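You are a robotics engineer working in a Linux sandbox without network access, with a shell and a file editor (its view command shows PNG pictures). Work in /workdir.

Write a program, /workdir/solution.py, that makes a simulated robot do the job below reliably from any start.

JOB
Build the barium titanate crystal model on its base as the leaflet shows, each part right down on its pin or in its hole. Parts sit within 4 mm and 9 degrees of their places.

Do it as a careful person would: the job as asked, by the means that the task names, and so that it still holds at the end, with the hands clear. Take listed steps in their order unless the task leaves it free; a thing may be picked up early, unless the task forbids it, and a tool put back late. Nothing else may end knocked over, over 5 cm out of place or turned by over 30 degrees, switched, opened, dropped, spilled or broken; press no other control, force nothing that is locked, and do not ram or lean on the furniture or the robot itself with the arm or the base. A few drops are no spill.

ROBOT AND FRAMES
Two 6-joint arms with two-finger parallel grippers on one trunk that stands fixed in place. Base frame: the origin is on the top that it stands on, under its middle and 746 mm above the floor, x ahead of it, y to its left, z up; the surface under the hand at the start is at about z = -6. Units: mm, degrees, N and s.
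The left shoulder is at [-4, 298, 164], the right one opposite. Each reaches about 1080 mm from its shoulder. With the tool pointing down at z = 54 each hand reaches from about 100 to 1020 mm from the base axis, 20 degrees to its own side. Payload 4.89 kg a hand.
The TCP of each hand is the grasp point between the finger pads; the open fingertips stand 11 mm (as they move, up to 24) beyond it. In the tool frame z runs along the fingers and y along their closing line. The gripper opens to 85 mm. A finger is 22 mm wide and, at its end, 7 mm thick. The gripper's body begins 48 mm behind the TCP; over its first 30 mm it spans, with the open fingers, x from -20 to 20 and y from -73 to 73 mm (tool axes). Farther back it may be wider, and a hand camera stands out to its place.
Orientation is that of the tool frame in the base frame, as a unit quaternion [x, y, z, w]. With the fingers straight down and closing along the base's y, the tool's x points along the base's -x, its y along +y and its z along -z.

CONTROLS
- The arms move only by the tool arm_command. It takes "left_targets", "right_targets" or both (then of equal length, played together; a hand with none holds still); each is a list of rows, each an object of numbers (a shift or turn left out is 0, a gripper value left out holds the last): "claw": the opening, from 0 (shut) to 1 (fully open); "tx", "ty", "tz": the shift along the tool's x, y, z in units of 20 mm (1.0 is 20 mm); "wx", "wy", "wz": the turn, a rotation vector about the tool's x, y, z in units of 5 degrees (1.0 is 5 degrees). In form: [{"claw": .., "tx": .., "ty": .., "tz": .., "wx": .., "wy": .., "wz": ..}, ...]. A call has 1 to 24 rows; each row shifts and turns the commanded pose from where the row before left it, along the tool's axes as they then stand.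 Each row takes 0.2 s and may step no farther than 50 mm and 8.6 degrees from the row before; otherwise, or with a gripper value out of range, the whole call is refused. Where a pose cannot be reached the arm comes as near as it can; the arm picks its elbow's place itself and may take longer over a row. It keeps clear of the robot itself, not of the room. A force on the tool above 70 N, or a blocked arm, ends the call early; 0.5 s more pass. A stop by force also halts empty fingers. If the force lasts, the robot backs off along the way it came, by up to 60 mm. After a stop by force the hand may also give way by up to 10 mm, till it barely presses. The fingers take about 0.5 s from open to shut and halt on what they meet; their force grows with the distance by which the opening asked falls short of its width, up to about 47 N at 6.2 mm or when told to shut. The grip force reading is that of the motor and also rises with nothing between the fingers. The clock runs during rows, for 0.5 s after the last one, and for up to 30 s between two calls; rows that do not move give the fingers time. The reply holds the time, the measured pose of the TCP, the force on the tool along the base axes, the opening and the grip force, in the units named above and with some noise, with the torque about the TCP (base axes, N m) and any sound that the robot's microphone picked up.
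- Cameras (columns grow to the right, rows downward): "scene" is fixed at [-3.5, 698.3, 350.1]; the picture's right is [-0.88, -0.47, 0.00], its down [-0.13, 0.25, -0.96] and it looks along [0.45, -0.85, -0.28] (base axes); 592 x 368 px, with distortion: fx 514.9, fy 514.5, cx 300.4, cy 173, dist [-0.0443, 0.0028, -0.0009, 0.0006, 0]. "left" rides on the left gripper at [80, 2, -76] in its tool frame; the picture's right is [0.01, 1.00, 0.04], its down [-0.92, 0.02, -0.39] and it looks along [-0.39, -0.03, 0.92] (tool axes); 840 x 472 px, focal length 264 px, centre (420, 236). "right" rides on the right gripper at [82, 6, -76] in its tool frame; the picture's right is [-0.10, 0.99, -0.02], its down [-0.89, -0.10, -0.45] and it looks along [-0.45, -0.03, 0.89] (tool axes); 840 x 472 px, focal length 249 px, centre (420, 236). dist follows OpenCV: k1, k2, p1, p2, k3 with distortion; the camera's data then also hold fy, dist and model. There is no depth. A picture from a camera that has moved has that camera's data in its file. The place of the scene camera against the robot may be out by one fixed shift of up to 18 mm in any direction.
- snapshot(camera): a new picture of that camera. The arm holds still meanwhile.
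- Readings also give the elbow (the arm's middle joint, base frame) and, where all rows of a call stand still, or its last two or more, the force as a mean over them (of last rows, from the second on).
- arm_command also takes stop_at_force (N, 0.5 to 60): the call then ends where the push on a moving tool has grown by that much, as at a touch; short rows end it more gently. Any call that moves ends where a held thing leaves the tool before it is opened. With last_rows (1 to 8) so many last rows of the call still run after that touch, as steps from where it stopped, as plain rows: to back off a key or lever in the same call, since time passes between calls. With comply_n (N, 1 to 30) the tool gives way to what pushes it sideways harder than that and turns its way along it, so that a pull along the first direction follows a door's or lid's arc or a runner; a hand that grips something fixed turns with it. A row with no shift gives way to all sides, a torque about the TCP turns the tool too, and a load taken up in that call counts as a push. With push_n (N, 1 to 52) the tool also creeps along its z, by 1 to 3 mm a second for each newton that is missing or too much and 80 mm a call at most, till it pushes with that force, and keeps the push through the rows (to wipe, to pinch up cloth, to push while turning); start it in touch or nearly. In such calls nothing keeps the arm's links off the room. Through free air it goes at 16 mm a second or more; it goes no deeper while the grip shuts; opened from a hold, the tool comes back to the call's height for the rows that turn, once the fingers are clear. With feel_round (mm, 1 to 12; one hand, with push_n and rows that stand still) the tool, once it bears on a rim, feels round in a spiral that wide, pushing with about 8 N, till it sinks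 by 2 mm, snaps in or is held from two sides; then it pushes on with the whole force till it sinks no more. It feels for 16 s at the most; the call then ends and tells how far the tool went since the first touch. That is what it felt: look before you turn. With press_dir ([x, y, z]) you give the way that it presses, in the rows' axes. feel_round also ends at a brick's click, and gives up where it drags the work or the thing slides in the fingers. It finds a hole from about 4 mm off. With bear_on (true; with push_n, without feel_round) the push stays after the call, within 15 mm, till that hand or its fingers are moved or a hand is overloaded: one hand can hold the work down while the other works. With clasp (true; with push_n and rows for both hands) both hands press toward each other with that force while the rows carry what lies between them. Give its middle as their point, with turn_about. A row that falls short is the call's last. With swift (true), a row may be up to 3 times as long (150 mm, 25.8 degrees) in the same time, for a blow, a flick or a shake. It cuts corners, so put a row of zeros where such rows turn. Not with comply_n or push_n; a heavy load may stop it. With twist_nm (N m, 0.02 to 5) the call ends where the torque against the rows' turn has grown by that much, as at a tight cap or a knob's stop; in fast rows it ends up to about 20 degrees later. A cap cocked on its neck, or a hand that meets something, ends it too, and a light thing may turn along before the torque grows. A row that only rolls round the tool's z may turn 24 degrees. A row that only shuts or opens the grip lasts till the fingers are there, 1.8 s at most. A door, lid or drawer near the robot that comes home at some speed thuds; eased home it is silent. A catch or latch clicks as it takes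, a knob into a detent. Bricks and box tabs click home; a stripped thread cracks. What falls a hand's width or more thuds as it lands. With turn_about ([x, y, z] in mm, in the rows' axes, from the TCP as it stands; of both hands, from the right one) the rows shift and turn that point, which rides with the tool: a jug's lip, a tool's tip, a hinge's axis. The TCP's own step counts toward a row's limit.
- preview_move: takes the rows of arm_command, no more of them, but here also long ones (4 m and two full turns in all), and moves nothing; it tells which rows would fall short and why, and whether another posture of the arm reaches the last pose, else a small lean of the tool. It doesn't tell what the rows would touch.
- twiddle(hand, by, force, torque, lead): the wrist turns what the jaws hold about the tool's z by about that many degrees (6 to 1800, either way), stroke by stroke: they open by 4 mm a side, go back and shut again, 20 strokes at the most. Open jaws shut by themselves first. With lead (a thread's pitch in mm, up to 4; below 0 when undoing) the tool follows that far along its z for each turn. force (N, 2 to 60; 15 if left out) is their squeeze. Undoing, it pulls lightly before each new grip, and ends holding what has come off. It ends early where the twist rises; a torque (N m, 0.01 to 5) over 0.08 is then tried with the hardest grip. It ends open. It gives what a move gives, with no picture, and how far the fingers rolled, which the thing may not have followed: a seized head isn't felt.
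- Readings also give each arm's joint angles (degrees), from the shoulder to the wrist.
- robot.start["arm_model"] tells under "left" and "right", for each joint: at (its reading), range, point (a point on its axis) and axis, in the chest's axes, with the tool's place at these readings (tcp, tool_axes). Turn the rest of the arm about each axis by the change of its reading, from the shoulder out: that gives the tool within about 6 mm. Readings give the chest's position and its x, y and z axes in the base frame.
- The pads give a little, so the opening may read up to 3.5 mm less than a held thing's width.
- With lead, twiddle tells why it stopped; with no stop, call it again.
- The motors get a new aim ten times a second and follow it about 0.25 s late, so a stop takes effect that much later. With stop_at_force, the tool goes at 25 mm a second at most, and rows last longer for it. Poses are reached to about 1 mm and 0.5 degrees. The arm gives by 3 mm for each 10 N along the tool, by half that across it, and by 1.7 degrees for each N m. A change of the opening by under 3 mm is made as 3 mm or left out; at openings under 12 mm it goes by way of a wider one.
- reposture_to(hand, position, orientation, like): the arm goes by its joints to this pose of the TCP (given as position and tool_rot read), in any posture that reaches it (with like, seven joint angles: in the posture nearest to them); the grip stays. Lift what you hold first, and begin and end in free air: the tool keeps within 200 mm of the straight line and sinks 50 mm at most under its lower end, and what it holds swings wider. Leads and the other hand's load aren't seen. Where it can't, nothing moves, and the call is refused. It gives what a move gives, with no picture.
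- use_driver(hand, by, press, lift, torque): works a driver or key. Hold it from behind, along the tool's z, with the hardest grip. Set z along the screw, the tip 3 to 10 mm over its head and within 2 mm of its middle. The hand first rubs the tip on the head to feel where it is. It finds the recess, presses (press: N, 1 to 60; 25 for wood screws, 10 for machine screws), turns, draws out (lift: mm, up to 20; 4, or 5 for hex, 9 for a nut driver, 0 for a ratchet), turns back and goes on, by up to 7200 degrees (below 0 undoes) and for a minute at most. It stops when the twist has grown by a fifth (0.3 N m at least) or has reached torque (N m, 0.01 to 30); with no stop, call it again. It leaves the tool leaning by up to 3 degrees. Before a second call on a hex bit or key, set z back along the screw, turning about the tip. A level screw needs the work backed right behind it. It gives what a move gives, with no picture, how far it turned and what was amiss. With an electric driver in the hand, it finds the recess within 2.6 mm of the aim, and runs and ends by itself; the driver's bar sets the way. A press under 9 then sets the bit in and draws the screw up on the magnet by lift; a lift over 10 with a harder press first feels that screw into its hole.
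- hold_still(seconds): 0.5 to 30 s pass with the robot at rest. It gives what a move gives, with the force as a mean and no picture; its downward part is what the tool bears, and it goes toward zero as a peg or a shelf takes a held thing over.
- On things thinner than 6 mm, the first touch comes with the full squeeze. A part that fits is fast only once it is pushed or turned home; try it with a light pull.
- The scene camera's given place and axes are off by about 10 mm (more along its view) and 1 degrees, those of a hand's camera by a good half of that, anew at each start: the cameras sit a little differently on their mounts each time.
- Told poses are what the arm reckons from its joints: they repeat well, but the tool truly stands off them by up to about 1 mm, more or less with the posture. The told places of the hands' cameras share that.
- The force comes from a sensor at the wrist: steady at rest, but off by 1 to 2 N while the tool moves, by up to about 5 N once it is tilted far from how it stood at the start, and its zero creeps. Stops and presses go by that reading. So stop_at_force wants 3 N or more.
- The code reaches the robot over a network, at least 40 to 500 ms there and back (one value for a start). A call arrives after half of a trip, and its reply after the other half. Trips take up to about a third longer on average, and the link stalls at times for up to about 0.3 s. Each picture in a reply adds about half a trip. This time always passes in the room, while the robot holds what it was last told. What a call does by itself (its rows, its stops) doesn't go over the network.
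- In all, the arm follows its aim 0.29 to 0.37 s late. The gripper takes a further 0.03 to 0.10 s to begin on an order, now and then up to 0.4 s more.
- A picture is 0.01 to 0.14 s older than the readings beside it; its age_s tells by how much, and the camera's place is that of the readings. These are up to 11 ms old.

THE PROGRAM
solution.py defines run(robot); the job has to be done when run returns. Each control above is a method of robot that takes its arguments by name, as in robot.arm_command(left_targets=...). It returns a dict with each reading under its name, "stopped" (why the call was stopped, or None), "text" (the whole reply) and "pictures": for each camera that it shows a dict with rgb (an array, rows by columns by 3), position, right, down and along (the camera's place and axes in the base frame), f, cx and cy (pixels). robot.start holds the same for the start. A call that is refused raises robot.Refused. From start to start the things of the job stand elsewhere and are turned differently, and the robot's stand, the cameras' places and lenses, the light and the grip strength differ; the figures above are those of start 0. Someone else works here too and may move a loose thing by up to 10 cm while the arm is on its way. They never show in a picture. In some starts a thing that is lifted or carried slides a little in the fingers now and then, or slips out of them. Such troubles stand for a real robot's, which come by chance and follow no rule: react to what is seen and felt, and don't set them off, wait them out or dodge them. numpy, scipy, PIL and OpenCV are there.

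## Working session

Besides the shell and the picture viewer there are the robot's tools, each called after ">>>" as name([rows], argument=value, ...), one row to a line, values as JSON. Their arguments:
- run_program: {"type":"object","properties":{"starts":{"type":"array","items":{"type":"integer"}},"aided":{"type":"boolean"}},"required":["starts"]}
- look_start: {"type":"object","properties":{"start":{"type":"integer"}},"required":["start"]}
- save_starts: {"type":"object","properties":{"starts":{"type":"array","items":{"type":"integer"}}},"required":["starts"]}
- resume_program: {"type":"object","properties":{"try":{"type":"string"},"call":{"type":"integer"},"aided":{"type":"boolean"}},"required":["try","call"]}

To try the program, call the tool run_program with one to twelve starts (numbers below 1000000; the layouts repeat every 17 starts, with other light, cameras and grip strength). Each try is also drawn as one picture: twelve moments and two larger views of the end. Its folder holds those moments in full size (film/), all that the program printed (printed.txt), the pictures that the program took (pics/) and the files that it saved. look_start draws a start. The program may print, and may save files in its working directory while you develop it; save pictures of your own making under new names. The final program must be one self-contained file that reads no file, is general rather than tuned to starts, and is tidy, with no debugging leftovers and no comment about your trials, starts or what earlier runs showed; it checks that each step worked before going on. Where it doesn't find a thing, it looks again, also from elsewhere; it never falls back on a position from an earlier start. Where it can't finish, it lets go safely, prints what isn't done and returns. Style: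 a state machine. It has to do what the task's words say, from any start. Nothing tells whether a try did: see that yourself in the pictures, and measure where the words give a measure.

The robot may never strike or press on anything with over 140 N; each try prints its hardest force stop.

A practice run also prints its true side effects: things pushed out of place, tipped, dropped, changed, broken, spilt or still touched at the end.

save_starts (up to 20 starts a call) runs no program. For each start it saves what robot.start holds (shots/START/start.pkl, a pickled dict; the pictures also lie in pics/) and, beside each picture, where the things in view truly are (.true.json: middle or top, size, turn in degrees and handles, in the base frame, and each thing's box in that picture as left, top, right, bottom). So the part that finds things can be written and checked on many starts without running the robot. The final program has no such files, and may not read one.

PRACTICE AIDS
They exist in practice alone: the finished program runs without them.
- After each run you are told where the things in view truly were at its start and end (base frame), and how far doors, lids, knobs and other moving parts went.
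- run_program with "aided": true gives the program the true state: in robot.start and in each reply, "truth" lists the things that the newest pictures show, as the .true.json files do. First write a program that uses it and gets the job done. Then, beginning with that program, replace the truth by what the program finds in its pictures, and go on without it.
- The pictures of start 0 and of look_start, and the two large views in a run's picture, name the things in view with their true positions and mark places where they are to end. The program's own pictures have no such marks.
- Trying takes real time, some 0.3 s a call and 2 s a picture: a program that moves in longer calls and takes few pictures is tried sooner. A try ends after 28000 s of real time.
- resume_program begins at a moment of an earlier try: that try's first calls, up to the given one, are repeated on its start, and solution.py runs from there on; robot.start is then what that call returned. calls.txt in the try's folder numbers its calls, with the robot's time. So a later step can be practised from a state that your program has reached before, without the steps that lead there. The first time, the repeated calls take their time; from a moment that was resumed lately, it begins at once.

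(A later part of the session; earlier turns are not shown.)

View /workdir/runs/027_start366/film.png

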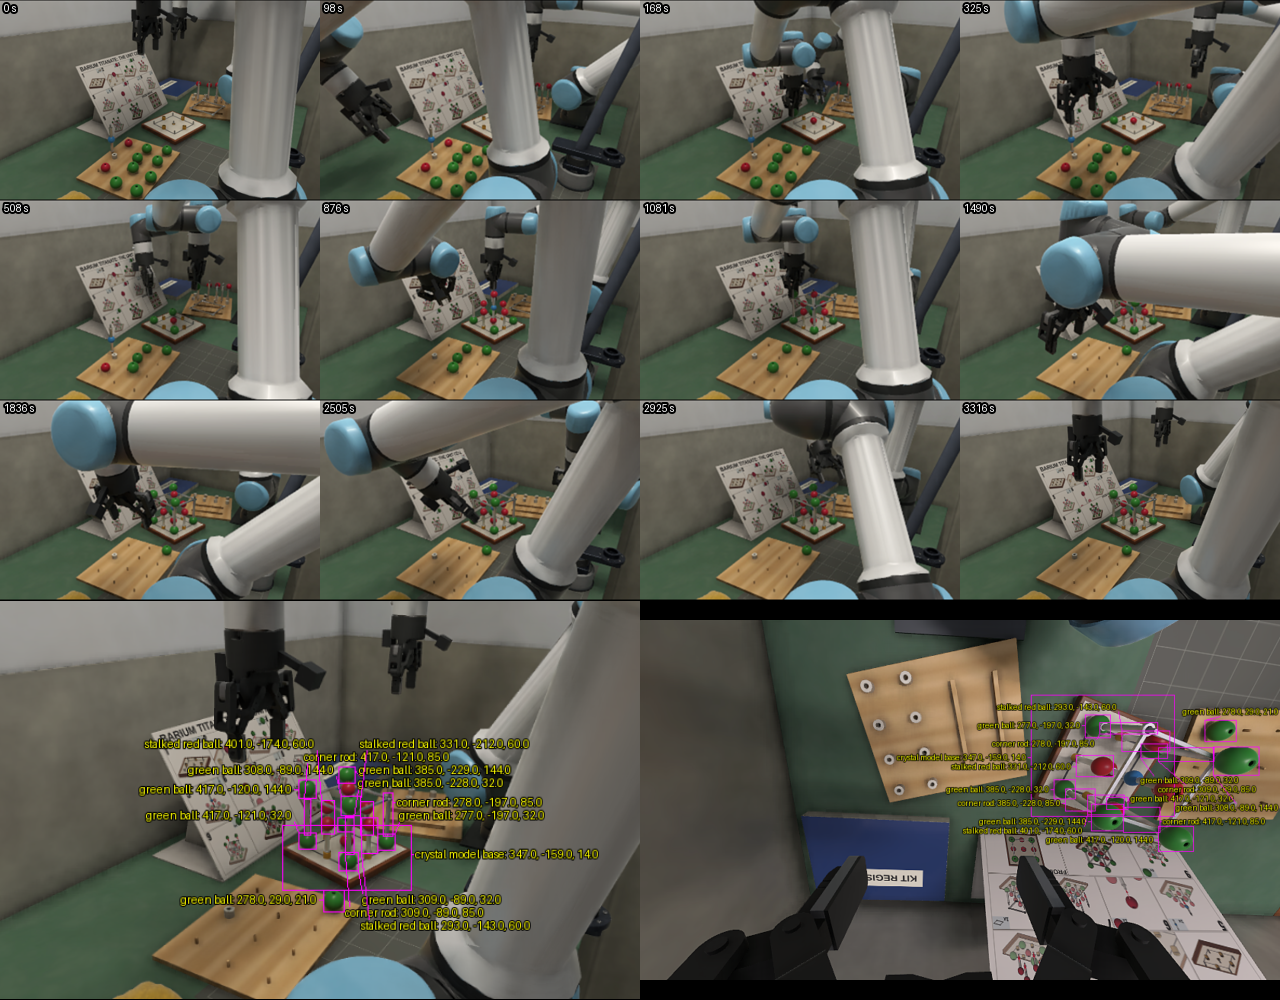

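```bash
cd /workdir && cp solution.py tmp/final_027.py && cp -r dev/src tmp/src_027 && cat dev/src/80_grasp.py && cat dev/src/70_rig.py
```

```text
# ---------------------------------------------------------------- planning grasps

Grasp = namedtuple("Grasp", "hand part pose width shallow")
Shove = namedtuple("Shove", "hand part pose shift")
HOVER, LET_GO, LEAST_GAP, GOOD_GAP = 55.0, 16.0, 2.0, 8.0


def crowding(gap):
    """The cost of a narrow gap, in rows of travel."""
    return 1.5 * max(GOOD_GAP - gap, 0) ** 2


def head_up(part, pose):
    """The part, with that end counted as its top which points toward a gripper, if both ends are alike."""
    return part.reversed() if part.kind.reversible and part.axis @ pose.axes @ [-0.1, 0, 1] > 0 else part


def parted(pose, part, width):
    """A gripper opened to let go of a part that it holds with some width: past its ball, if that is above it."""
    height, radius = part.kind.ball or (0, 0)
    return pose.opened(LET_GO + max(width, 2 * radius * part.scale * (part.level(height)[2] > pose.origin[2])))


def holds(part):
    """Where a part can be gripped: the point, the tool's yaw, the width there and the bite."""
    kind, scale = part.kind, part.scale
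    if kind is FRAME:
        return [(part.centre + HALF_CELL * scale * out + shift * along, bearing(out) + side,
                 kind.grip_width * scale, kind.bite)
                for (out, along), side, shift in product(part.sides(), (90, -90), (0, 11, -11, 22, -22))]
    if part.stands:
        return [(part.level(kind.grip_height), yaw, kind.grip_width * scale, kind.bite) for yaw in range(0, 360, 15)]
    by_shaft = [(part.level(height), bearing(part.axis) + yaw, width * scale, 11.0)
                for height, width in kind.bare_spots for yaw in (0, 180)]
    by_ball = [(part.level(kind.ball[0]), bearing(part.axis) + yaw, 2 * kind.ball[1] * scale, min(kind.bite, 14.0))
               for yaw in range(0, 360, 15) if kind.ball]
    return by_shaft + by_ball


def grasp_options(rig, part):
    """Ways to put open fingers round a part, each with a cost: its awkwardness, and that fallen parts go first."""
    pitches = (0, 15, -15, 30, -30, 45) if part.stands else (0, 15, -15, 30, -30, 45, -40, 55, 63)
    lean = swing(UP, part.axis if part.kind is FRAME or (part.stands and not part.kind.round_headed) else UP)
    can_wait = 0 if rig.scene.fallen(part) else 200
    for (point, yaw, width, bite), pitch in product(holds(part), pitches):
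        axes, headroom = lean @ tool_axes(yaw, pitch), (point - rig.scene.ground(point))[2] - LEAST_GAP - 0.2
        full = bite * -axes[2, 2] + 11 * abs(axes[2, 0])
        shares = (1, 0.7, 0.4) if part.kind.drilled or not part.stands else (1,)
        for gap, depth in product((8.0, 4.5), {min(share * full, headroom) for share in shares}):
            pose = Gripper(point - (fingertip(width) - bite) * axes[:, 2] + (full - depth) * UP, axes, width + 2 * gap)
            if norm(off_columns(pose).origin - pose.origin) > 3:
                continue
            slant = angle_between(head_up(part, pose).axis, -pose.axis) + 30 * abs(part.axis @ axes[:, 1])
            cost = abs(pitch) / 3 + slant * 2 / 3 + abs(wrap(yaw)) / 12 + 4 * (8 - gap) + 3 * (full - depth)
            cost += 3 * (norm(point - part.centre) - HALF_CELL * part.scale) if part.kind is FRAME else 30 * (width < 7)
            for hand in rig.hands:
                far = 0 if hand is rig.nearest(point) else 45
                yield cost + far + can_wait, Grasp(hand, part, pose, width, headroom < 7)


def stroke_cost(hand, pose, shut_width, obstacles):
    """The cost of crowding where fingers come down, shut or open, and go up again; None if they would touch."""
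    poses = [pose, pose.opened(shut_width)]
    least = LEAST_GAP / 3 if hand.hold else LEAST_GAP  # a grasp never comes out quite as planned
    if hand.links(pose) is None or not clear(poses, obstacles, least):
        return None
    ends = [pose.moved(share * max(150 - pose.origin[2] / 3, HOVER) * UP) for share in (0, 0.5, 1)]
    if not all(hand.fits(end, [], 0, Rig.SPARE) for end in ends):
        return None
    links = clearance([link for end in ends for link in hand.links(end)], obstacles, GOOD_GAP)
    raised = [each.moved(height * UP) for each in poses for height in (6, 30)]
    gap = clearance(raised, obstacles, GOOD_GAP)
    return crowding(gap) + crowding(links) if links > Rig.SPARE and gap > least else None


def grasps(rig, parts, can_seat):
    """Ways to take one of some parts, the best first."""
    def tightness(grasp):
        hand, part, pose, width, _ = grasp
        if hand.links(pose) is None or not clear(hand.bodies(pose), [part], LEAST_GAP):
            return None
        return stroke_cost(hand, pose, width, rig.scene.obstacles(part))

    def detour(grasp):
        return 0 if can_seat(grasp.hand, grasp.part, grasp.pose.opened(grasp.width)) else 60

    def second_detour(grasp):
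        upright = restings(rig, grasp.hand, grasp.part, grasp.pose.opened(grasp.width))
        return 110 if detour(grasp) and not any(upright) else 0

    def uncovered(part):
        return clear([part.moved(height * UP) for height in range(20, 150, 5)], rig.scene.things(part), -4)

    options = [option for part in filter(uncovered, parts) for option in grasp_options(rig, part)]
    return rig.cheapest(options, tightness, detour, second_detour)


def shoves(rig, parts):
    """Strokes of shut fingers against the end of a lying shaft that take it to more room, the best first."""
    def tightness(shove):
        hand, part, pose, shift = shove
        obstacles = rig.scene.obstacles(part)
        if not clear([pose.moved(share * shift) for share in np.linspace(0, 1, 9)], obstacles, LEAST_GAP):
            return None
        costs = [stroke_cost(hand, end, 0, obstacles) for end in (pose, pose.moved(shift))]
        return None if None in costs else max(costs)

    options = []
    for part, slant, length in product(parts, (0, 20, -20, 40, -40), (25, 45, 80)):
        obstacles = rig.scene.obstacles(part)
        gap = clearance([part], obstacles)
        for end in (part, part.reversed()) if part.kind.shafts and part.tilt > 60 else ():
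            along, shift = bearing(end.axis), length * heading(bearing(end.axis) + slant)
            if all(clear([part.moved(share * shift)], obstacles, gap - 1) for share in (0.4, 1)):
                room = max(clearance([Gripper(point + 26 * UP, tool_axes(yaw), width + 16)], obstacles, GOOD_GAP)
                           for point, yaw, width, _ in holds(part.moved(shift)))
                for hand, side, pitch, aside in product(rig.hands, (90, -90), (0, 7, -7), (0, 8, -8)):
                    tips = end.origin - 17 * heading(along) + aside * heading(along + 90)
                    tips[2] = rig.scene.ground(end.level(20))[2] + LEAST_GAP + 0.2 + abs(pitch) / 5
                    axes, far = tool_axes(along + side, pitch), 0 if hand is rig.nearest(tips) else 45
                    cost = abs(length - 45) / 10 - abs(slant) / 5 - 10 * room + abs(aside) + far
                    options.append((cost, Shove(hand, part, Gripper(tips - fingertip(0) * axes[:, 2], axes, 0), shift)))
    return rig.cheapest(options, tightness)


def seating_pose(part, pose, goal, spin=0.0):
    """Where a gripper that holds a part has to be to have it upright at a goal, turned about the vertical by spin."""
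    part = head_up(part, pose)
    rotation = turn(spin * UP) @ swing(part.axis, UP)
    if part.kind is FRAME:
        rotation = turn(wrap(bearing(goal.axes[:, 0]) - bearing(rotation @ part.axes[:, 0]), 90) * UP) @ rotation
    return pose.moved(goal.origin - part.origin, rotation, part.origin).opened(0)


def seatings(rig, hand, part, pose, goal):
    """The poses in which a gripper can leave a part upright at a goal, the best first."""
    ends = [seating_pose(part, pose, goal, spin) for spin in range(0, 360, 90 if goal.kind is FRAME else 15)]
    options = [(abs(hand.twist(end) - hand.twist(pose)) / 30 + abs(tool_yaw(end.axes)) / 10
                + 25 * max(hand.sign * end.axis[1], 0), end) for end in ends]
    obstacles = rig.scene.obstacles(part)
    return rig.cheapest(options, lambda end: stroke_cost(hand, parted(end, goal, pose.width), pose.width, obstacles))


def free_spots(scene, part):
    """Places on the trays for a part, the roomiest and nearest first."""
    spots, rooms = [], []
    for tray in scene.trays:
        local = np.array(list(product(range(-84, 85, 14), range(-105, 106, 14), [0])))
        fittings = ([norm(local - [x, y, 0]) - radius for x, y, radius, _ in tray.posts]
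                    + [abs(local[:, 1] - y) for y in tray.battens] + [np.full(len(local), 40)])
        around = np.min([thing.distance(tray.at(local + 15 * UP)) for thing in scene.things(tray, part)], 0)
        spots += list(tray.at(local))
        rooms += list(around.clip(0, 90) + 2 * np.min(fittings, 0) - norm(tray.at(local) - part.centre) / 10)
    return [spots[index] for index in np.argsort(rooms)[:-60:-4]]


def free_holders(scene, part):
    """Places for a part's pin in the holders of the trays, the roomiest and nearest first."""
    places = [tray.at([x, y, max(height - part.kind.pin, 0)])
              for tray in scene.trays for x, y, radius, height in tray.posts if part.kind.pin and radius > 5]
    places.sort(key=lambda place: norm(place - part.centre) / 10 - min(clearance_of(place, scene.loose), 90))
    return places


def restings(rig, hand, part, pose):
    """The poses in which a gripper can leave a part upright on a tray, with how far it slides into a holder there."""
    scene, slanted = rig.scene, head_up(part, pose)
    places = [(place, part.kind.pin) for place in free_holders(scene, part)]
    if part.stands or part.kind.drilled:
        places += [(place, 0.0) for place in free_spots(scene, part)]
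        places.sort(key=lambda place: part.stands * scene.hindrance(place[0]))
    leans = (0, 15) if part.kind.drilled else (0,)  # a ball rocks upright from a small lean
    for lean, (place, entry) in product(leans, places):
        held = slanted.moved(0, turn(lean * unit(np.cross(pose.axis, slanted.axis))), part.centre)
        goal = held.moved(place - held.origin, swing(held.axis, UP))
        if (lowest_point([parted(seating_pose(held, pose, goal), goal, pose.width)]) > place[2]
                and clear([goal], [other for other in scene.loose if other is not part], 10)
                and clear([goal.moved(20 * UP)], scene.things(part), 1)):
            yield from ((end, entry) for end in islice(seatings(rig, hand, held, pose, goal), 3))


def layings(rig, hand):
    """Poses in which the held part can be left on a tray at its present slant, turned by chance for a new grasp."""
    centre, lowest = hand.load().centre, lowest_point(hand.tool(hand.aim))
    for spot, lift, spin in product(free_spots(rig.scene, hand.load()), (1, 16), (rig.random.uniform(-70, 70), 0)):
        pose = hand.aim.moved(spot - np.r_[centre[:2], lowest - lift], turn(spin * UP), centre)
        if clear(hand.tool(pose), rig.scene.things(), 0):
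            yield pose, 0.0


# ---------------------------------------------------------------- both arms in the scene

class Scene:
    """What is known of the workplace."""

    def __init__(self):
        self.base = None
        self.room, self.trays, self.loose, self.placed = [], [], [], {}
        self.first_views = []

    def things(self, *apart):
        """The kit's pieces, apart from some."""
        things = [self.base, *self.trays, *self.loose, *self.placed.values()]
        return [thing for thing in things if thing is not None and thing not in apart]

    def obstacles(self, *apart):
        return [*self.things(*apart), *self.room]

    def ground(self, points):
        """The points of the table, the trays or the base that lie under some points."""
        under = np.array(points, float)
        under[..., 2] = self.base.table
        for board in [*self.trays, self.base]:
            over = (abs(board.local(under)[..., :2]) < board.HALF).all(-1)
            under[..., 2] = np.where(over, board.origin[2], under[..., 2])
        return under

    def lacking(self, more=()):
        """The kinds of which not all parts are known, even with some more."""
        known = Counter(part.kind for part in [*self.loose, *self.placed.values(), *more])
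        return Counter(seat.kind for seat in SEATS) - known

    def fallen(self, part):
        return not part.stands or clearance_of(part.origin, self.trays) > 15

    def strays(self, *apart):
        """The loose parts that lie in or against the model, apart from some."""
        return [part for part in self.loose if part not in apart and self.fallen(part)
                and abs(self.base.local(part.centre)[:2]).max() < HALF_BASE + 45]

    def next_seat(self):
        return next((seat for seat in SEATS if seat not in self.placed), None)

    def wanted(self):
        """The loose parts of which one is to be taken next."""
        return self.strays() or [part for part in self.loose if part.kind is self.next_seat().kind]

    def hindrance(self, place):
        """How far a place lies within the space that a hand needs round a wanted part that has fallen."""
        return max([0, *(85 - norm((part.centre - place)[:2]) for part in self.wanted() if self.fallen(part))])

    def in_the_way(self):
        """The tall loose parts that stand in that space, the nearest first."""
        tall = [part for part in self.loose if part.kind.shafts and part.stands and self.hindrance(part.origin)]
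        return sorted(tall, key=lambda part: -self.hindrance(part.origin))

    def seated(self, seat):
        """A part as it is to sit in a seat."""
        pose = self.base.at(seat.place), self.base.axes, self.base.scale
        return Frame(*pose) if seat.kind is FRAME else Part(seat.kind, *pose)

    def unseat(self, seat):
        self.loose.append(self.placed.pop(seat))

    def sits(self, part, seat):
        """Whether a part is right down in a seat."""
        away = part.centre - self.seated(seat).centre
        note("offset", away, part.tilt) if norm(away) < 20 else 0
        return (part.kind is seat.kind and norm(away[:2]) < 3.2 and -4.5 < away[2] < 2.8
                and part.tilt < (2 if seat.kind is FRAME else 8))

    def shows(self, seat, views):
        """Whether some views show the part in a seat to be right down."""
        part = self.placed[seat]
        found = seek(part, views, self.things(part), [1, 1, 2, 1.5, 1.5, 0.5], part.centre)
        note("shown", part.kind.name, found.support, found.count)
        return found.support > SURE and self.sits(found.thing, seat)

    def move_base(self, base):
        self.placed = {seat: part.carried(self.base, base) for seat, part in self.placed.items()}
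        self.base = base

    def follow_base(self, views):
        others = self.things(self.base)
        found = max((fit_base(self.base, view, others) for view in views), key=lambda each: each.support * each.count)
        found = fit(found.thing, views, others, [1, 1, 1, 0, 0, 1], reaches=(3, 2))
        note("follow base", found.thing.origin - self.base.origin, found.support, found.count)
        if found.support > 0.55 and found.count > 150:
            self.move_base(found.thing)

    def gone(self, view):
        """The nearby loose parts whose places a view shows to be empty."""
        fits = {part: fit(part, [view], self.things(part), [1, 1, 1, 0, 0, 0], reaches=(3, 2))
                for part in self.loose if norm(part.centre - view.eye) < 300}
        note("neighbours", *(f"{part.kind.name[:2]}{found.support:.2f}" for part, found in fits.items() if found.count > 35))
        return [part for part, found in fits.items() if found.count > 35 and found.support < 0.22]

    def is_new(self, found):
        """Whether a fitted thing is more than some edges that were there from the beginning."""
        thing, views = found.thing, self.first_views
        return not views or 1.5 * seek(thing, views, [], [1] * 6, thing.centre).support < found.support

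    def landed(self, views):
        """A list of the missing part, if it has fallen into or onto the next seat."""
        seat = self.next_seat()
        if seat is None or seat.kind not in self.lacking():
            return []
        found = max((seek(self.seated(seat).moved(height * UP), views, self.things(), [1, 1, 2, 3, 3, 0.5])
                     for height in np.arange(0, seat.entry + 2, 4)), key=lambda each: each.support)
        note("landed", found.thing.origin - self.seated(seat).origin, found.thing.tilt, found.support, found.count)
        return [found.thing] if found.support > SURE and found.count > 50 else []

    def review(self, views, centre):
        """Bring all that is known of the place round a centre up to date."""
        def near(thing, reach=165):
            return abs(thing.bounds()[0] - centre)[:2].max() < reach

        if near(self.base):
            self.follow_base(views)
        for part in list(filter(near, self.loose)):
            self.loose.remove(part)
            self.loose += refind(part, views, self.things())
        for index, tray in enumerate(self.trays):
            if near(tray, 200):
                board, score = find_tray(views, tray.origin, 280, tray.scale, self.things(tray))
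                note("tray", board.origin, score)
                if score > 0.6 and (norm(board.origin - tray.origin) > 2 or not tray.posts):
                    self.trays[index] = board
        self.loose += self.landed(views) if near(self.base) else []
        self.loose += find_parts(views, centre, 190, self)
        self.trays = [tray if tray.posts or not near(tray, 200) else furnish(tray, views, self.loose)
                      for tray in self.trays]
        for seat, part in product(SEATS, self.loose):
            if seat not in self.placed and self.sits(part, seat):
                self.loose.remove(part)
                self.placed[seat] = self.seated(seat)


def camera_pose(eye, target, yaw, width):
    """A gripper with its camera at the eye, leaning no more than is needed to have the target well in view."""
    x, y, z = tool_axes(yaw).T @ unit(target - eye)
    pitch = np.degrees(np.arctan2(x, np.hypot(y, z))) + 7
    roll = -np.degrees(np.arctan2(y, z))
    axes = tool_axes(yaw) @ turn([roll - np.clip(roll, -30, 30), 0, 0]) @ turn([0, pitch - np.clip(pitch, -12, 0), 0])
    return Gripper(eye - axes @ CAMERA_PLACE, axes, width)


def framed(pose, points):
    """Which points the camera of a gripper has in view, clear of its fingers."""
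    x, y, z = (pose.local(points) - CAMERA_PLACE).T
    return (x < 0.22 * z) & (x > -0.72 * z) & (abs(y) < 1.2 * z)


class Rig:
    """Moves the two arms about without touching the scene or each other, and takes pictures."""
    MARGIN, SPARE, ARM_MARGIN = 15.0, 3.0, 25.0

    def __init__(self, robot, scene):
        self.robot, self.scene = robot, scene
        self.hands = [Hand(robot, "left"), Hand(robot, "right")]
        self.random, self.variety, self.halts = np.random.default_rng(0), 0.0, []

    def other(self, hand):
        return self.hands[hand is self.hands[0]]

    def nearest(self, point):
        return self.hands[int(point[1] < self.scene.base.origin[1] - 1)]

    def pause(self):
        """Let things come to rest, and take fresh readings."""
        reply = self.robot.hold_still(seconds=1.5)
        for hand in self.hands:
            hand.read(reply)

    def picture(self, hand):
        picture = self.robot.snapshot(camera=hand.side)["pictures"][hand.side]
        return View(picture, hand.mount, [body for each in self.hands for body in each.silhouette()])

    def cheapest(self, options, *extra_costs):
        """Pairs of cost and option give the options in the order of their whole cost.

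        Each extra cost is worked out only as needed, and None rules an option out.
        The variety shuffles the order a little, so that a second attempt differs from the first."""
        queue = [(cost + self.variety * self.random.random(), index, 0) for index, (cost, _) in enumerate(options)]
        heapq.heapify(queue)
        while queue:
            cost, index, stage = heapq.heappop(queue)
            if stage == len(extra_costs):
                yield options[index][1]
            elif (extra := extra_costs[stage](options[index][1])) is not None:
                heapq.heappush(queue, (cost + extra, index, stage + 1))

    def doubtful(self):
        """The space over the trays, as long as a part may stand there unseen."""
        unseen = self.scene.lacking(hand.load() for hand in self.hands if hand.hold)
        return [Box(tray.origin, tray.axes, [*(Tray.HALF + 5), 122]) for tray in self.scene.trays if unseen]

    def ways(self, hand, start, goal):
        """Lists of poses that lead up, across as low as is safe, and down to a goal: direct, then by a detour."""
        obstacles, doubtful, wide = self.scene.obstacles(), self.doubtful(), max(start.width, goal.width)

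        def free(poses):
            return all(clear(hand.tool(pose), doubtful, self.MARGIN)
                       and hand.fits(pose.opened(wide), obstacles, self.MARGIN, *leeway) for pose in poses)

        heights = max(start.origin[2], goal.origin[2]) + np.array([0, 25, 50, 80, 110, 150, 200, 270])
        levels = [[pose.moved((height - pose.origin[2]) * UP) for pose in (start, goal)] for height in heights]
        for leeway, detour in product(((8, 18), (0, 26), (0, 5)), (False, True)):
            for first, last in filter(free, [[start, goal], *levels]):
                middle = hand.between(first, last, 0.5)
                hub = middle.moved((hand.foot + [340, -170 * hand.sign, 0] - middle.wrist) * [1, 1, 0])
                crossing = hand.leg(first, hub) + hand.leg(hub, last) if detour else hand.leg(first, last)
                ascent, descent = hand.leg(start, first), hand.leg(last, goal)
                if (free(crossing) and all(hand.fits(pose, obstacles, 1.5) for pose in descent)
                        and all(hand.fits(pose, obstacles, -20, -3) for pose in ascent)):
                    yield [*ascent, *crossing, *descent] or [goal]
                    break

    def routes(self, hand, goal):
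        """The ways of a hand to a goal. Out of a corner they first lead back to where it has been before."""
        if not hand.fits(goal, self.scene.obstacles(), self.SPARE, self.SPARE):
            return
        cornered = True
        for way in self.ways(hand, hand.aim, goal):
            cornered = False
            yield way
        for stop in [stop.opened(hand.aim.width) for stop in hand.stops if cornered and self.roomy(hand, stop)]:
            for back in islice(self.ways(hand, hand.aim, stop), 1):
                yield from (back + way for way in islice(self.ways(hand, stop, goal), 1))

    def apart(self, hand, poses, bodies):
        return all(clear(hand.bodies(pose), bodies, self.ARM_MARGIN) for pose in poses)

    def step_aside(self, hand, goal):
        """Go to a goal if there is a way past the other arm as it stands."""
        other = self.other(hand)
        for route in self.routes(hand, goal):
            if self.apart(hand, route[2:], other.bodies(other.aim)) and hand.can_follow(route):
                self.drive(hand, route)
                return True
        return False

    def make_way(self, hand, poses):
        """Take the other arm out of the way of some poses of a hand. False if that can't be done."""
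        other = self.other(hand)
        if self.apart(hand, poses, other.bodies(other.aim)):
            return True
        places = [other.foot + reach * heading(other.sign * angle) + height * UP for reach in (340, 430, 530)
                  for angle in (-40, -25, -10, 5, 25) for height in (220, 330, 460)]
        places.sort(key=lambda place: norm(place - other.aim.origin))
        rests = (Gripper(place, tool_axes(0), other.aim.width) for place in places)
        return any(self.apart(hand, poses[::-1], other.bodies(rest)) and self.step_aside(other, rest) for rest in rests)

    def drive(self, hand, route):
        hand.stops = [hand.aim, *hand.stops[:2]]
        if not hand.follow(route):
            self.halts.append(hand.aim.origin)
            raise Setback(f"the {hand.side} arm was stopped on its way")

    def try_move(self, hand, goal, above=0.0):
        """Go to a goal, or to some height above it, if there is a way all the way down to it."""
        descent = [off_columns(goal.moved(height * UP)) for height in (55, 35, 15, 0) if height < above]
        for route in self.routes(hand, off_columns(goal.moved(above * UP))):
            if self.make_way(hand, [*route[2:], route[-1], *descent]) and hand.can_follow(route, descent):
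                self.drive(hand, route)
                return True
        return False

    def withdraw(self, hand):
        """Take a hand high up on its own side of the base."""
        aside = self.scene.base.origin[1] + 280 * hand.sign
        rests = (Gripper([ahead, aside, 300], tool_axes(0), hand.aim.width) for ahead in (350, 420))
        return any(self.try_move(hand, rest) for rest in rests)

    def effort(self, hand, pose):
        """About how many rows it takes to get to a pose."""
        return max(norm(pose.origin - hand.aim.origin) / 45, abs(hand.twist(pose) - hand.twist(hand.aim)) / 8)

    def look_around(self, centre, spin=0.0):
        """Views of a place from four sides, or from as near to these as a hand gets, that cover it all over."""
        hand, views = self.nearest(centre), []
        if norm((self.other(hand).aim.origin - centre)[:2]) < 250:
            self.withdraw(self.other(hand))
        points = centre + np.array(list(product((-110, -40, 40, 110), (-125, -45, 45, 125), (5, 95))))
        wanted = np.ones(len(points))
        for side in spin + hand.sign * np.array([-50, -130, 130, 50]):
            options = []
            for out, height, shift in product((210, 150, 90, 30, -60), (260, 320), (0, -25, 25, -55, 55)):
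                eye = centre + out * heading(side + shift) + height * UP
                for yaw in range(-90, 91, 30) if all(norm(eye - view.eye) > 70 for view in views) else ():
                    pose = camera_pose(eye, centre + 30 * UP, yaw, MAX_WIDTH)
                    awkward = height + abs(out - 160) + 2 * abs(shift) + angle_between(pose.axis, -UP)
                    missed = wanted @ ~framed(pose, points) / wanted.sum()
                    options.append((self.effort(hand, pose) + awkward / 4 + 120 * missed, pose))
            if any(self.try_move(hand, pose) for pose in self.cheapest(options) if self.roomy(hand, pose)):
                views.append(self.picture(hand))
                wanted[framed(hand.aim, points)] /= 2
        return views

    def roomy(self, hand, pose):
        return hand.fits(pose, [*self.scene.obstacles(), *self.doubtful()], self.MARGIN + self.SPARE, 3 * self.SPARE)

    def watch(self, hand, part, elsewhere=False):
        """A view of a part from the other hand's camera, across the line of sight of this hand's own."""
        other, scene = self.other(hand), self.scene
        screens, target = [*scene.things(part), part, hand.gripper], (2 * part.centre + scene.base.origin) / 3
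        sight = unit(hand.gripper.at(CAMERA_PLACE) - part.origin)

        def dimness(eye):
            shown = unhidden(eye, joined(part.outlines(eye)).points, screens).mean()
            sine = norm(np.cross(sight, unit(eye - part.origin)))
            return norm(eye - part.centre) / max(sine, 0.01) / max(shown, 0.01) ** 0.5 / 3

        present = other.aim.at(CAMERA_PLACE)
        ideal = camera_pose(present, target, other.facing(other.aim) + other.twist(other.aim), 0)
        stay = angle_between(ideal.axis, other.aim.axis) < 16 and not self.variety
        options = [(dimness(present) - 40, other.aim)] if stay else []
        for angle, out, height in product(range(-100, 101, 25), (190, 250, 330), (150, 200, 250, 320)):
            eye = np.r_[part.centre[:2], scene.base.origin[2] + height] + out * heading(other.sign * 100 + angle)
            cost = dimness(eye)
            for yaw in (-45, 0, 45):
                pose = camera_pose(eye, target, yaw, 20)
                options.append((cost + self.effort(other, pose) + angle_between(pose.axis, -UP) / 3, pose))
        strokes = [hand.aim.moved(height * UP) for height in (-40, 0, 50)]
        options = [(cost + 200 * (elsewhere and norm(pose.at(CAMERA_PLACE) - present) < 130), pose)
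                   for cost, pose in options if framed(pose, part.centre)]
        for pose in self.cheapest(options):
            if pose is other.aim or (self.roomy(other, pose) and self.apart(hand, strokes, other.bodies(pose))
                                     and self.step_aside(other, pose)):
                break
        return self.picture(other)
```

```bash
cd /workdir && python dev/build.py && cat dev/src/50_find.py
```

```text
2296 lines
# ---------------------------------------------------------------- finding loose parts

COLOUR_LEVELS = {greenness: (0.26, 0.19), redness: (0.45, 0.35), blueness: (0.2, 0.12)}


def patch_depths(view, shade, level):
    """For each pixel, how deep it lies in a patch of a colour; highlights and bores are filled in."""
    other = cv2.GaussianBlur(shade(view.rgb), (0, 0), 1.0) < level
    _, labels, stats, _ = cv2.connectedComponentsWithStats(other.astype(np.uint8), connectivity=4)
    patches = ~other | (stats[labels, cv2.CC_STAT_AREA] < 250)
    depths = cv2.distanceTransform(np.pad(patches, 1).astype(np.uint8), cv2.DIST_L2, 0)[1:-1, 1:-1]
    return cv2.GaussianBlur(depths, (0, 0), 1.0)


def ball_guesses(views, shade, radius, heights):
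    """Places where patches of a colour in several views agree with a ball's size, the best first."""
    guesses = []
    for level in COLOUR_LEVELS[shade]:
        depths = [patch_depths(view, shade, level) for view in views]
        for view, own in zip(views, depths):
            for row, column in summits(own, 9, 3.5)[:60]:
                ray = np.r_[[column, row] - view.middle, view.focal] @ view.axes
                places = view.eye + ray * ((heights - view.eye[2]) / min(ray[2], -1))[:, None]
                total, count = 0.0, 0
                for other, depth in zip(views, depths):
                    pixels = other.project(places)
                    size = other.sample(pixels, depth) * ((places - other.eye) @ other.axes[2]) / other.focal
                    seen = other.inside(pixels, 8)
                    total, count = total + seen * np.maximum(1 - abs(size / radius - 0.95), 0), count + seen
                scores = total / np.maximum(count, 2)
                guesses.append((scores.max(), places[scores.argmax()]))
    return [place for score, place in sorted(guesses, key=lambda guess: -guess[0]) if score > 0.45]


def coloured(ball, views, solids):
    """The share of a ball's visible face that shows its colour, and in how many views it can be seen."""
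    centre, radius, shade = ball.level(ball.kind.ball[0]), ball.kind.ball[1] * ball.scale, ball.kind.shade
    shares = []
    for view in views:
        toward = unit(view.eye - centre)
        face = circle(centre + 0.72 * radius * toward, toward, 0.72 * radius, 16).points
        seen = view.sees(face, solids)
        if seen.sum() > 7:
            shares.append(np.mean(shade(view.colours(face[seen])) > COLOUR_LEVELS[shade][1]))
    return np.mean(shares or [0]), len(shares)


def find_balls(views, kind, centre, extent, base, solids):
    """Plain spheres of a kind's size and colour near a centre that are none of the known solids."""
    radius, scale, table = kind.ball[1], base.scale, base.table
    sphere = replace(kind, length=2 * radius, ball=(radius, radius), shafts=(), drilled=False)
    tried = [part.level(part.kind.ball[0]) for part in solids if isinstance(part, Part) and part.kind.ball]
    balls = []
    for guess in ball_guesses(views, kind.shade, radius * scale, table + np.arange(radius - 4, 125, 2.0)):
        fresh = all(norm(guess - place) > 0.5 * radius for place in tried)
        if fresh and abs(guess - centre)[:2].max() < extent and clearance_of(guess, [*solids, *balls]) > 4:
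            tried.append(guess)
            found = fit(Part(sphere, guess - UP * radius * scale, np.eye(3), scale), views, [*solids, *balls],
                        [10, 10, 10, 0, 0, 0], reaches=(8, 5, 3, 2))
            share, count = coloured(found.thing, views, [*solids, *balls])
            if found.support > 0.45 and share > 0.55 and count > 1:
                if clearance_of(found.thing.centre, [*solids, *balls]) > 0.6 * radius:
                    balls.append(found.thing)
    return balls


def clearance_of(point, solids):
    return min([solid.distance(point) for solid in solids], default=np.inf)


def flanks(views, points, axes, radii):
    """From 0 to 1: how well both sides of a round shaft show at points on its axis."""
    total, count = 0.0, 0
    for view in views:
        aside = np.asarray(radii)[..., None] * unit(np.cross(axes, view.eye - points))
        pixels, normals = view.normals(points + aside, axes, aside)
        both = view.edginess(pixels, normals), view.edginess(view.project(points - aside), normals)
        total, count = total + np.minimum(*both).clip(0), count + view.inside(pixels)
    return total / np.maximum(count, 3)


def shaft_scores(kind, views, origins, axes, scale):
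    """From 0 to 1: how well a part's shaft and pins show, for many origins and axes at once."""
    heights, radii = np.array([(height, radius) for low, high, radius in kind.shafts
                               for height in np.arange(low + 4, high - 2, 13 if radius > 4 else 4)]).T
    axes = axes[..., None, :]
    return flanks(views, origins[..., None, :] + scale * heights[:, None] * axes, axes, scale * radii).mean(-1)


def with_shaft(ball, kind, views, table, solids):
    """The part of a kind whose shaft best fits on a ball, and the evidence for it. A ball that is aloft stands."""
    scale, height = ball.scale, kind.ball[0] * ball.scale

    def attempt(axis, doubt):
        part = seek(Part(kind, ball.centre - height * axis, upright(axis), scale), views, solids,
                    [0.5, 0.5, 0.5, doubt, doubt, 0], ball.centre, upright(axis)).thing
        bare = Part(replace(kind, ball=None), part.origin, part.axes, scale)
        _, support, count = fit(bare, views, [ball, *solids], np.zeros(6), reaches=(2,))
        return part, support * min(count / 30, 1)

    steepest = np.degrees(np.arcsin(np.clip((ball.centre[2] - table + 3) / height, 0, 1)))
    standing, support = attempt(UP, 1.0) if steepest == 90 else (None, 0.0)
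    axes = np.concatenate([directions(np.arange(0, 360, 2 / max(np.cos(np.radians(rise)), 0.004)), rise)
                           for rise in np.arange(min(steepest, 84), -16, -2.0)])
    scores = shaft_scores(kind, views, ball.centre - height * axes, axes, scale)
    slanting = []
    for _ in range(4):
        axis = axes[scores.argmax()]
        slanting.append(attempt(axis, 2.5))
        scores[axes @ axis > 0.99] = -1
    best = max(slanting, key=lambda each: each[1])
    return (standing, 0.5 + support) if standing and best[1] < max(support + 0.15, SURE) else best


def with_bore(ball, kind, views, solids):
    """The drilled ball whose bore best fits the dark spots on a ball, and how dark they are, from 0 to 1."""
    radius = kind.ball[1] * ball.scale
    axes = np.concatenate([directions(np.arange(0, 360, 5 / max(np.cos(np.radians(rise)), 0.01)), rise)
                           for rise in np.arange(90, -1, -5.0)])
    total, weight = np.zeros(len(axes)), np.full(len(axes), 0.15)
    for view in views:
        ends = axes * np.sign(axes @ (view.eye - ball.centre))[:, None]
        facing = (ends * unit(view.eye - ball.centre - radius * ends)).sum(1)
        facing = np.maximum(facing - 0.25, 0) * view.sees(ball.centre + radius * ends, solids)
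        first, second = across(ends)
        around = np.stack([0.88 * ends + 0.47 * aside for aside in (first, second, -first, -second)])
        outer = np.sort(view.colours(ball.centre + radius * around).max(-1), 0)[1]
        inner = view.colours(ball.centre + 0.86 * radius * ends).max(-1)
        total, weight = total + facing * (1 - inner / (outer + 1)), weight + facing
    axis = axes[(total / weight).argmax()]
    part = Part(kind, ball.centre - kind.length / 2 * ball.scale * axis, upright(axis), ball.scale)
    return fit(part, views, solids, [1, 1, 1, 5, 5, 5], part.centre, reaches=(3, 2)).thing, (total / weight).max()


def standing_rods(views, ground, scale):
    """Guesses at corner rods that stand on a grid of points, by their grey ends and a shaft that mirrors the tray."""
    scores = 1.0
    for heights, radius, material, apart in (((7, 11, 15), 6, steeliness, 0.35), ((32, 56, 80), 5, woodiness, 0.1),
                                             ((96, 102, 109), 5, steeliness, 0.35)):
        points, total, count = ground[..., None, :] + scale * np.array(heights)[:, None] * UP, 0.0, 0
        for view in views:
            aside = (radius + 3.5) * scale * unit(np.cross(UP, view.eye - points))
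            alone = 1 - apart * sum(material(view.colours(points + offset)) for offset in (aside, -aside))
            seen = view.inside(view.project(points))
            total, count = total + (seen * alone * material(view.colours(points))).mean(-1), count + seen.mean(-1)
        scores = scores * total / np.maximum(count, 2)
    for cell in summits(cv2.GaussianBlur(np.cbrt(scores), (0, 0), 0.6), 9, 0.45)[:24]:
        yield Part(ROD, ground[tuple(cell)], np.eye(3), scale)


def rod_likeness(views, centres, axis, scale):
    """From 0 to 1: how well a shaft with a collar and a pin at both ends shows, for some centres along an axis."""
    def shown(heights, radius):
        return flanks(views, centres[:, None] + scale * heights[:, None] * axis, axis, radius * scale).mean(1)

    def collar(view, middles):
        toward = unit(np.cross(axis, np.cross(view.eye - middles, axis)))
        pixels, normals = view.normals(middles + 6.5 * scale * toward, np.cross(axis, toward), axis)
        return np.max([view.edginess(pixels + step * normals, normals) for step in (-1, 0, 1)], 0).clip(0)

    scores = shown(np.arange(-35, 36, 5), 5) ** 2
    for sign in (1, -1):
        pin = shown(sign * np.arange(43, 55, 2), 2.9) - shown(sign * np.arange(44, 70, 3), 5)
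        scores *= pin.clip(0) * np.mean([collar(view, centres + sign * 39.5 * scale * axis) for view in views], 0)
    return scores ** (1 / 6)


def steel_pieces(views, ground, heights, radius, solids):
    """Straight pieces of steel that show at some heights over a grid of points, the clearest first."""
    points = (ground.reshape(-1, 1, 3) + np.array(heights)[:, None] * UP).reshape(-1, 3)
    points = points[np.mean([steeliness(view.colours(points)) for view in views], 0) > 0.45]
    scores = np.max([flanks(views, points, axis, radius) for axis in directions(np.arange(0, 180, 15), 0)], 0)
    points = points[np.argsort(-scores)[:2000]]
    points = points[np.min([solid.distance(points) for solid in solids], 0) > radius / 2]
    axes = directions(np.arange(0, 180, 3), np.arange(-52, 53, 4))[:, None]
    while len(points):
        line = points[0] + np.arange(-30, 31, 10)[:, None] * axes
        axis = axes[flanks(views, line, axes, radius).mean(1).argmax(), 0]
        piece = Part(replace(ROD, shafts=((-30, 30, radius),)), points[0], upright(axis), 1.0)
        yield fit(piece, views, [], [2, 2, 0, 3, 3, 0], axes=piece.axes, reaches=(3, 2)).thing
        points = points[norm(points - points[0]) > 12]


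def fallen_rods(views, ground, scale, solids):
    """Guesses at corner rods that lie or lean over a grid of points."""
    guesses = []
    for piece in islice(steel_pieces(views, ground, (6, 11, 16, 21, 27, 34, 42), 5 * scale, solids), 40):
        centres = piece.at(np.arange(-40, 41)[:, None] * UP)
        scores = rod_likeness(views, centres, piece.axis, scale)
        origin = centres[scores.argmax()] - ROD.length / 2 * scale * piece.axis
        guesses.append((scores.max(), Part(ROD, origin, piece.axes, scale)))
    note("fallen", *(f"{score:.2f}" for score, _ in sorted(guesses, key=lambda each: -each[0])[:8]))
    yield from (rod for score, rod in sorted(guesses, key=lambda guess: -guess[0]) if score > 0.32)


def grounded(rod, scene):
    """A fallen rod, with each collar that is about at the ground put right on it."""
    collars = np.array([rod.level(17), rod.level(96)])
    rests = scene.ground(collars) + 6.5 * rod.scale * UP
    rests = np.where(collars[:, 2:] < rests[:, 2:] + 3, rests, collars)
    return rod.moved(rests[0] - collars[0], swing(rod.axis, rests[1] - rests[0]), collars[0])


def level_frame(views, centre, extent, scale):
    """A guess at the frame, lying about level near a centre."""
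    step = 2.0
    cells = flat_grid((76, 76), step / scale)
    steel = Frame(np.zeros(3), np.eye(3), 1.0).distance(np.dstack([cells, np.full(cells.shape[:2], 2.0)])) < 0
    template = cv2.GaussianBlur(steel.astype(np.float32), (0, 0), 0.8)
    template -= cv2.GaussianBlur(template, (0, 0), 3.0)
    _, place, yaw, _ = match_flat(views, centre, extent, step, np.arange(-45, 45, 2.5), whiteness, [template])
    return Frame(place - UP * FRAME.length * scale, turn(yaw * UP), scale)


def find_frame(views, centre, extent, base, solids):
    """The frame, if it lies near a centre: level, as all views together show it, or else tilted, as one view does."""
    level = [(views, height) for height in (27, 15, 5, 141, 155)]  # on the battens, a tray, the mat or the model
    for some, height in level + [([view], height) for height in (25, 80, 141) for view in views]:
        guess = level_frame(some, np.r_[centre[:2], base.table + height * base.scale], extent, base.scale)
        if some is not views:
            guess = fit(guess, some, solids, [10, 10, 20, 10, 10, 5], guess.centre, reaches=(12, 8, 5, 3)).thing
            guess = seek(guess, views, solids, [2, 2, 4, 3, 3, 1], guess.centre).thing
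        found = seek(guess, views, solids, [2, 2, 2, 1, 1, 1.5])
        note("frame", found.thing.origin, found.thing.tilt, found.support, found.count)
        if found.support > 0.55 and found.count > 300 and clear([found.thing], [base], -8):
            return found.thing
    return None


def part_of_ball(ball, kinds, views, table, solids):
    """The part of one of some kinds to which a ball belongs, if any."""
    likeliest, least = None, SURE
    for kind in kinds:
        if kind.shade is ball.kind.shade:
            if kind.drilled:
                part, evidence = with_bore(ball, kind, views, solids)
                evidence += 0.5 if kind is GREEN else 0.15
            else:
                part, evidence = with_shaft(ball, kind, views, table, solids)
                evidence += 0.2 if kind is CENTRE else 0.0
            note("evidence", kind.name, ball.centre, evidence)
            if evidence > least:
                likeliest, least = part, evidence
    return likeliest


def refind(part, views, solids):
    """A list of the part as it now lies, which is empty only if the views show that it has left its place."""
    found = seek(part, views, solids, [2, 2, 1, 2, 2, 1], part.centre)
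    note("refind", part.kind.name, found.thing.centre - part.centre, found.support, found.count) if found.support < 0.6 else 0
    if found.support < SURE or found.count < 80:
        return [part] if (found.support > 0.3 and part.stands) or found.count < 80 else []
    return [with_bore(found.thing, part.kind, views, solids)[0] if part.kind.drilled else found.thing]


def find_parts(views, centre, extent, scene):
    """The parts near a centre that the scene lacks."""
    scale, table, solids, balls, parts = scene.base.scale, scene.base.table, scene.things(), [], []
    on_tray = np.r_[centre[:2], table + TRAY_HEIGHT * scale]
    for kind in (GREEN, RED, CENTRE):
        if any(kind.shade is other.shade for other in scene.lacking()):
            balls += find_balls(views, kind, on_tray, extent, scene.base, [*solids, *scene.room[1:], *balls])
    for ball in balls:
        others = [other for other in balls if other is not ball]
        parts += filter(None, [part_of_ball(ball, scene.lacking(parts), views, table, [*solids, *others])])
    ticks = np.arange(-extent, extent, 2.0)
    ground = scene.ground(centre + ticks[:, None, None] * heading(0) + ticks[:, None] * heading(90))
    if FRAME in scene.lacking(parts):
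        parts += filter(None, [find_frame(views, centre, extent + 60, scene.base, [*solids, *parts])])
    guesses = chain(standing_rods(views, ground, scale),
                    fallen_rods(views, ground, scale, [*scene.obstacles(), *parts]))
    while ROD in scene.lacking(parts) and (guess := next(guesses, None)):
        if clear([guess], [*scene.obstacles(), *parts], -8):
            found = seek(guess, views, [*solids, *parts], [2, 2, 2, 0.8, 0.8, 0], guess.centre, guess.axes)
            if not guess.stands:
                found = seek(grounded(found.thing, scene), views, [*solids, *parts], [2, 2, 0, 0, 0, 1], guess.centre)
            note("rod", found.thing.centre, found.thing.tilt, found.support, found.count) if found.support > 0.35 else 0
            if (found.support > SURE and found.count > 120 and clear([found.thing], [*scene.loose, *parts], -5)
                    and (guess.stands or scene.is_new(found))):
                parts.append(found.thing if found.thing.tilt < 90 else found.thing.reversed())
    return parts


# ---------------------------------------------------------------- finding what stands around

def find_tray(views, centre, extent, scale, solids):
    """The board of a tray near a centre, and how well it matches."""
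    step = 4.0
    template = (flat_grid(Tray.HALF + 16, step / scale) < Tray.HALF).all(-1)
    score, place, yaw, _ = match_flat(views, centre, extent, step, np.arange(-90, 90, 3.0), woodiness, [template])
    rough = Tray(place, turn(yaw * UP), scale)
    return fit(rough, views, solids, [10, 10, 0, 0, 0, 3], reaches=(8, 4, 2.5, 2)).thing, score


def furnish(board, views, parts):
    """Which of the two trays a board is and which way round it lies, by where steel holders show on it."""
    def steel(tray):
        rims = np.concatenate([circle(tray.at([x, y, height + 0.3]), UP, 7.0, 8).points
                               for x, y, radius, height in tray.posts if radius > 5])
        shares = np.concatenate([steeliness(view.colours(rims[view.sees(rims, parts)])) for view in views])
        return shares.sum() / (len(shares) + 8)

    return max((kind(board.origin, turn(spin * UP) @ board.axes, board.scale)
                for kind in (BallTray, RodTray) for spin in (0, 180)), key=steel)


def find_room(views, base):
    """Boxes for the table, the leaflet with all that is behind it, and whatever lies beyond the mat's sides."""
    ground, step = np.r_[base.origin[:2], base.table], 4.0
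    room = [Box(ground - 50 * UP, np.eye(3), [2000, 2000, 50])]
    template = np.pad(np.ones((9, 95)), ((8, 0), (5, 5)))
    score, foot, yaw, _ = match_flat(views, ground + 200 * heading(0), (130, 340), step, np.arange(-24, 25, 2.0),
                                     whiteness, [template])
    if score > 0.5:
        lengths = np.arange(-300, 301, 4.0)
        line = foot + 12 * heading(yaw) + lengths[:, None] * heading(yaw + 90)
        paper = np.mean([whiteness(view.colours(line)) for view in views], 0)
        ends = lengths[np.flatnonzero(paper > 0.65 * np.median(paper[abs(lengths) < 150]))[[0, -1]]]
        sheet, half = turn(yaw * UP) @ turn([0, -63, 0]), np.ptp(ends) * np.array([0.37, 0.52, 0.05])
        note("leaflet", score, foot, yaw, ends)
        room.append(Box(foot + sheet @ [half[0], ends.mean(), -half[2]], sheet, half))
        room.append(Box(foot + 390 * heading(yaw), turn(yaw * UP), [200, 2000, 1500]))
    for side, height, view in zip((90, -90), (350, 1500), views):
        ranges, edges = np.arange(400, 800, 2.0), []
        for yaw in np.arange(side - 12, side + 13):
            pixels = view.project(ground + ranges[:, None, None] * heading(yaw)
                                  + np.arange(-150, 100, 5)[:, None] * heading(yaw - side))
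            rgb = view.sample(pixels)
            mat = np.where(view.inside(pixels), (rgb[..., 1] - rgb[..., 0]) / (rgb[..., 1] + 12), 0.1)
            fall = -gaussian_filter1d(mat.clip(0, 0.2).mean(1), 2, order=1)
            edges.append((fall.max(), ranges[fall.argmax()], yaw))
        fall, distance, yaw = max(edges)
        note("wall", fall, distance, yaw)
        if fall > 0.01:
            room.append(Box(ground + (distance + 195) * heading(yaw), turn(yaw * UP), [200, 2000, height]))
    return room
```

>>> run_program(starts=[366,348], aided=true)

```text
start 366: the program ran to its end; ended at 1048 s after 582 calls; force stops 0; side effects: none; picture: runs/028_start366/film.png
truly, at the start (base frame, mm): crystal model base middle [345.0, -159.0, 14.0], turned -106.0 degrees; green ball middle [259.0, 235.0, 21.0], turned 24.0 degrees; green ball middle [325.0, 236.0, 21.0], turned -167.0 degrees; corner rod middle [247.0, -493.0, 58.0], turned 115.0 degrees; green ball middle [255.0, 170.0, 21.0], turned 19.0 degrees; green ball middle [323.0, 159.0, 21.0], turned 126.0 degrees; corner rod middle [268.0, -470.0, 58.0], turned -13.0 degrees; green ball middle [276.0, 95.0, 21.0], turned -7.0 degrees; green ball middle [338.0, 113.0, 21.0], turned -41.0 degrees; corner rod middle [318.0, -500.0, 58.0], turned 29.0 degrees; green ball middle [278.0, 29.0, 21.0], turned 15.0 degrees; green ball middle [341.0, 53.0, 21.0], turned -125.0 degrees; corner rod middle [359.0, -461.0, 58.0], turned -39.0 degrees; stalked red ball middle [288.0, -547.0, 49.0], turned -77.0 degrees; stalked red ball middle [327.0, -529.0, 48.0], turned 164.0 degrees; stalked red ball middle [383.0, -522.0, 48.0], turned 27.0 degrees
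truly, at the end (base frame, mm): crystal model base middle [345.0, -159.0, 14.0], turned -107.0 degrees; green ball middle [416.0, -121.0, 144.0], turned 39.0 degrees; green ball middle [276.0, -197.0, 32.0], turned -151.0 degrees; corner rod middle [276.0, -197.0, 85.0], turned 115.0 degrees; green ball middle [308.0, -89.0, 32.0], turned 19.0 degrees; green ball middle [308.0, -89.0, 144.0], turned 126.0 degrees; corner rod middle [308.0, -89.0, 85.0], turned -43.0 degrees; green ball middle [415.0, -121.0, 32.0], turned -6.0 degrees; green ball middle [383.0, -230.0, 144.0], turned 1.0 degrees; corner rod middle [416.0, -121.0, 85.0], turned 28.0 degrees; green ball middle [383.0, -229.0, 32.0], turned 14.0 degrees; green ball middle [276.0, -196.0, 144.0], turned -71.0 degrees; corner rod middle [383.0, -229.0, 85.0], turned -39.0 degrees; stalked red ball middle [329.0, -213.0, 60.0], turned 102.0 degrees; stalked red ball middle [399.0, -175.0, 60.0], turned -77.0 degrees; stalked red ball middle [292.0, -143.0, 60.0], turned -136.0 degrees
align: the stalked red ball can't be made out in the fingers
align: the stalked red ball can't be made out in the fingers
align: the stalked red ball can't be made out in the fingers
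align: the stalked red ball can't be made out in the fingers
The model is built.

start 348: the program ran to its end; ended at 919 s after 512 calls; force stops 0; side effects: none; picture: runs/028_start348/film.png
truly, at the start (base frame, mm): crystal model base middle [340.0, -148.0, 12.0], turned -94.0 degrees; green ball middle [231.0, 215.0, 20.0], turned -110.0 degrees; green ball middle [304.0, 207.0, 20.0], turned 133.0 degrees; corner rod middle [197.0, -430.0, 60.0], turned -99.0 degrees; green ball middle [250.0, 174.0, 20.0], turned -68.0 degrees; green ball middle [322.0, 159.0, 20.0], turned 77.0 degrees; corner rod middle [254.0, -439.0, 60.0], turned -99.0 degrees; green ball middle [257.0, 88.0, 20.0], turned 60.0 degrees; green ball middle [315.0, 112.0, 20.0], turned 107.0 degrees; corner rod middle [333.0, -442.0, 58.0], turned -166.0 degrees; green ball middle [262.0, 21.0, 20.0], turned 176.0 degrees; green ball middle [337.0, 44.0, 20.0], turned 115.0 degrees; corner rod middle [367.0, -457.0, 60.0], turned -99.0 degrees; stalked red ball middle [187.0, -492.0, 49.0], turned -99.0 degrees; stalked red ball middle [244.0, -500.0, 49.0], turned -99.0 degrees; stalked red ball middle [284.0, -511.0, 47.0], turned -69.0 degrees
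truly, at the end (base frame, mm): crystal model base middle [340.0, -148.0, 12.0], turned -94.0 degrees; green ball middle [278.0, -202.0, 146.0], turned -110.0 degrees; green ball middle [394.0, -210.0, 146.0], turned 105.0 degrees; corner rod middle [279.0, -202.0, 86.0], turned -113.0 degrees; green ball middle [288.0, -87.0, 146.0], turned -8.0 degrees; green ball middle [279.0, -202.0, 31.0], turned 137.0 degrees; corner rod middle [288.0, -87.0, 86.0], turned -100.0 degrees; green ball middle [394.0, -210.0, 31.0], turned 60.0 degrees; green ball middle [402.0, -95.0, 146.0], turned 137.0 degrees; corner rod middle [402.0, -95.0, 86.0], turned -166.0 degrees; green ball middle [402.0, -95.0, 31.0], turned 176.0 degrees; green ball middle [287.0, -87.0, 31.0], turned 70.0 degrees; corner rod middle [393.0, -210.0, 86.0], turned -100.0 degrees; stalked red ball middle [283.0, -144.0, 59.0], turned 111.0 degrees; stalked red ball middle [336.0, -206.0, 59.0], turned -129.0 degrees; stalked red ball middle [398.0, -153.0, 59.0], turned -69.0 degrees
The model is built.
```

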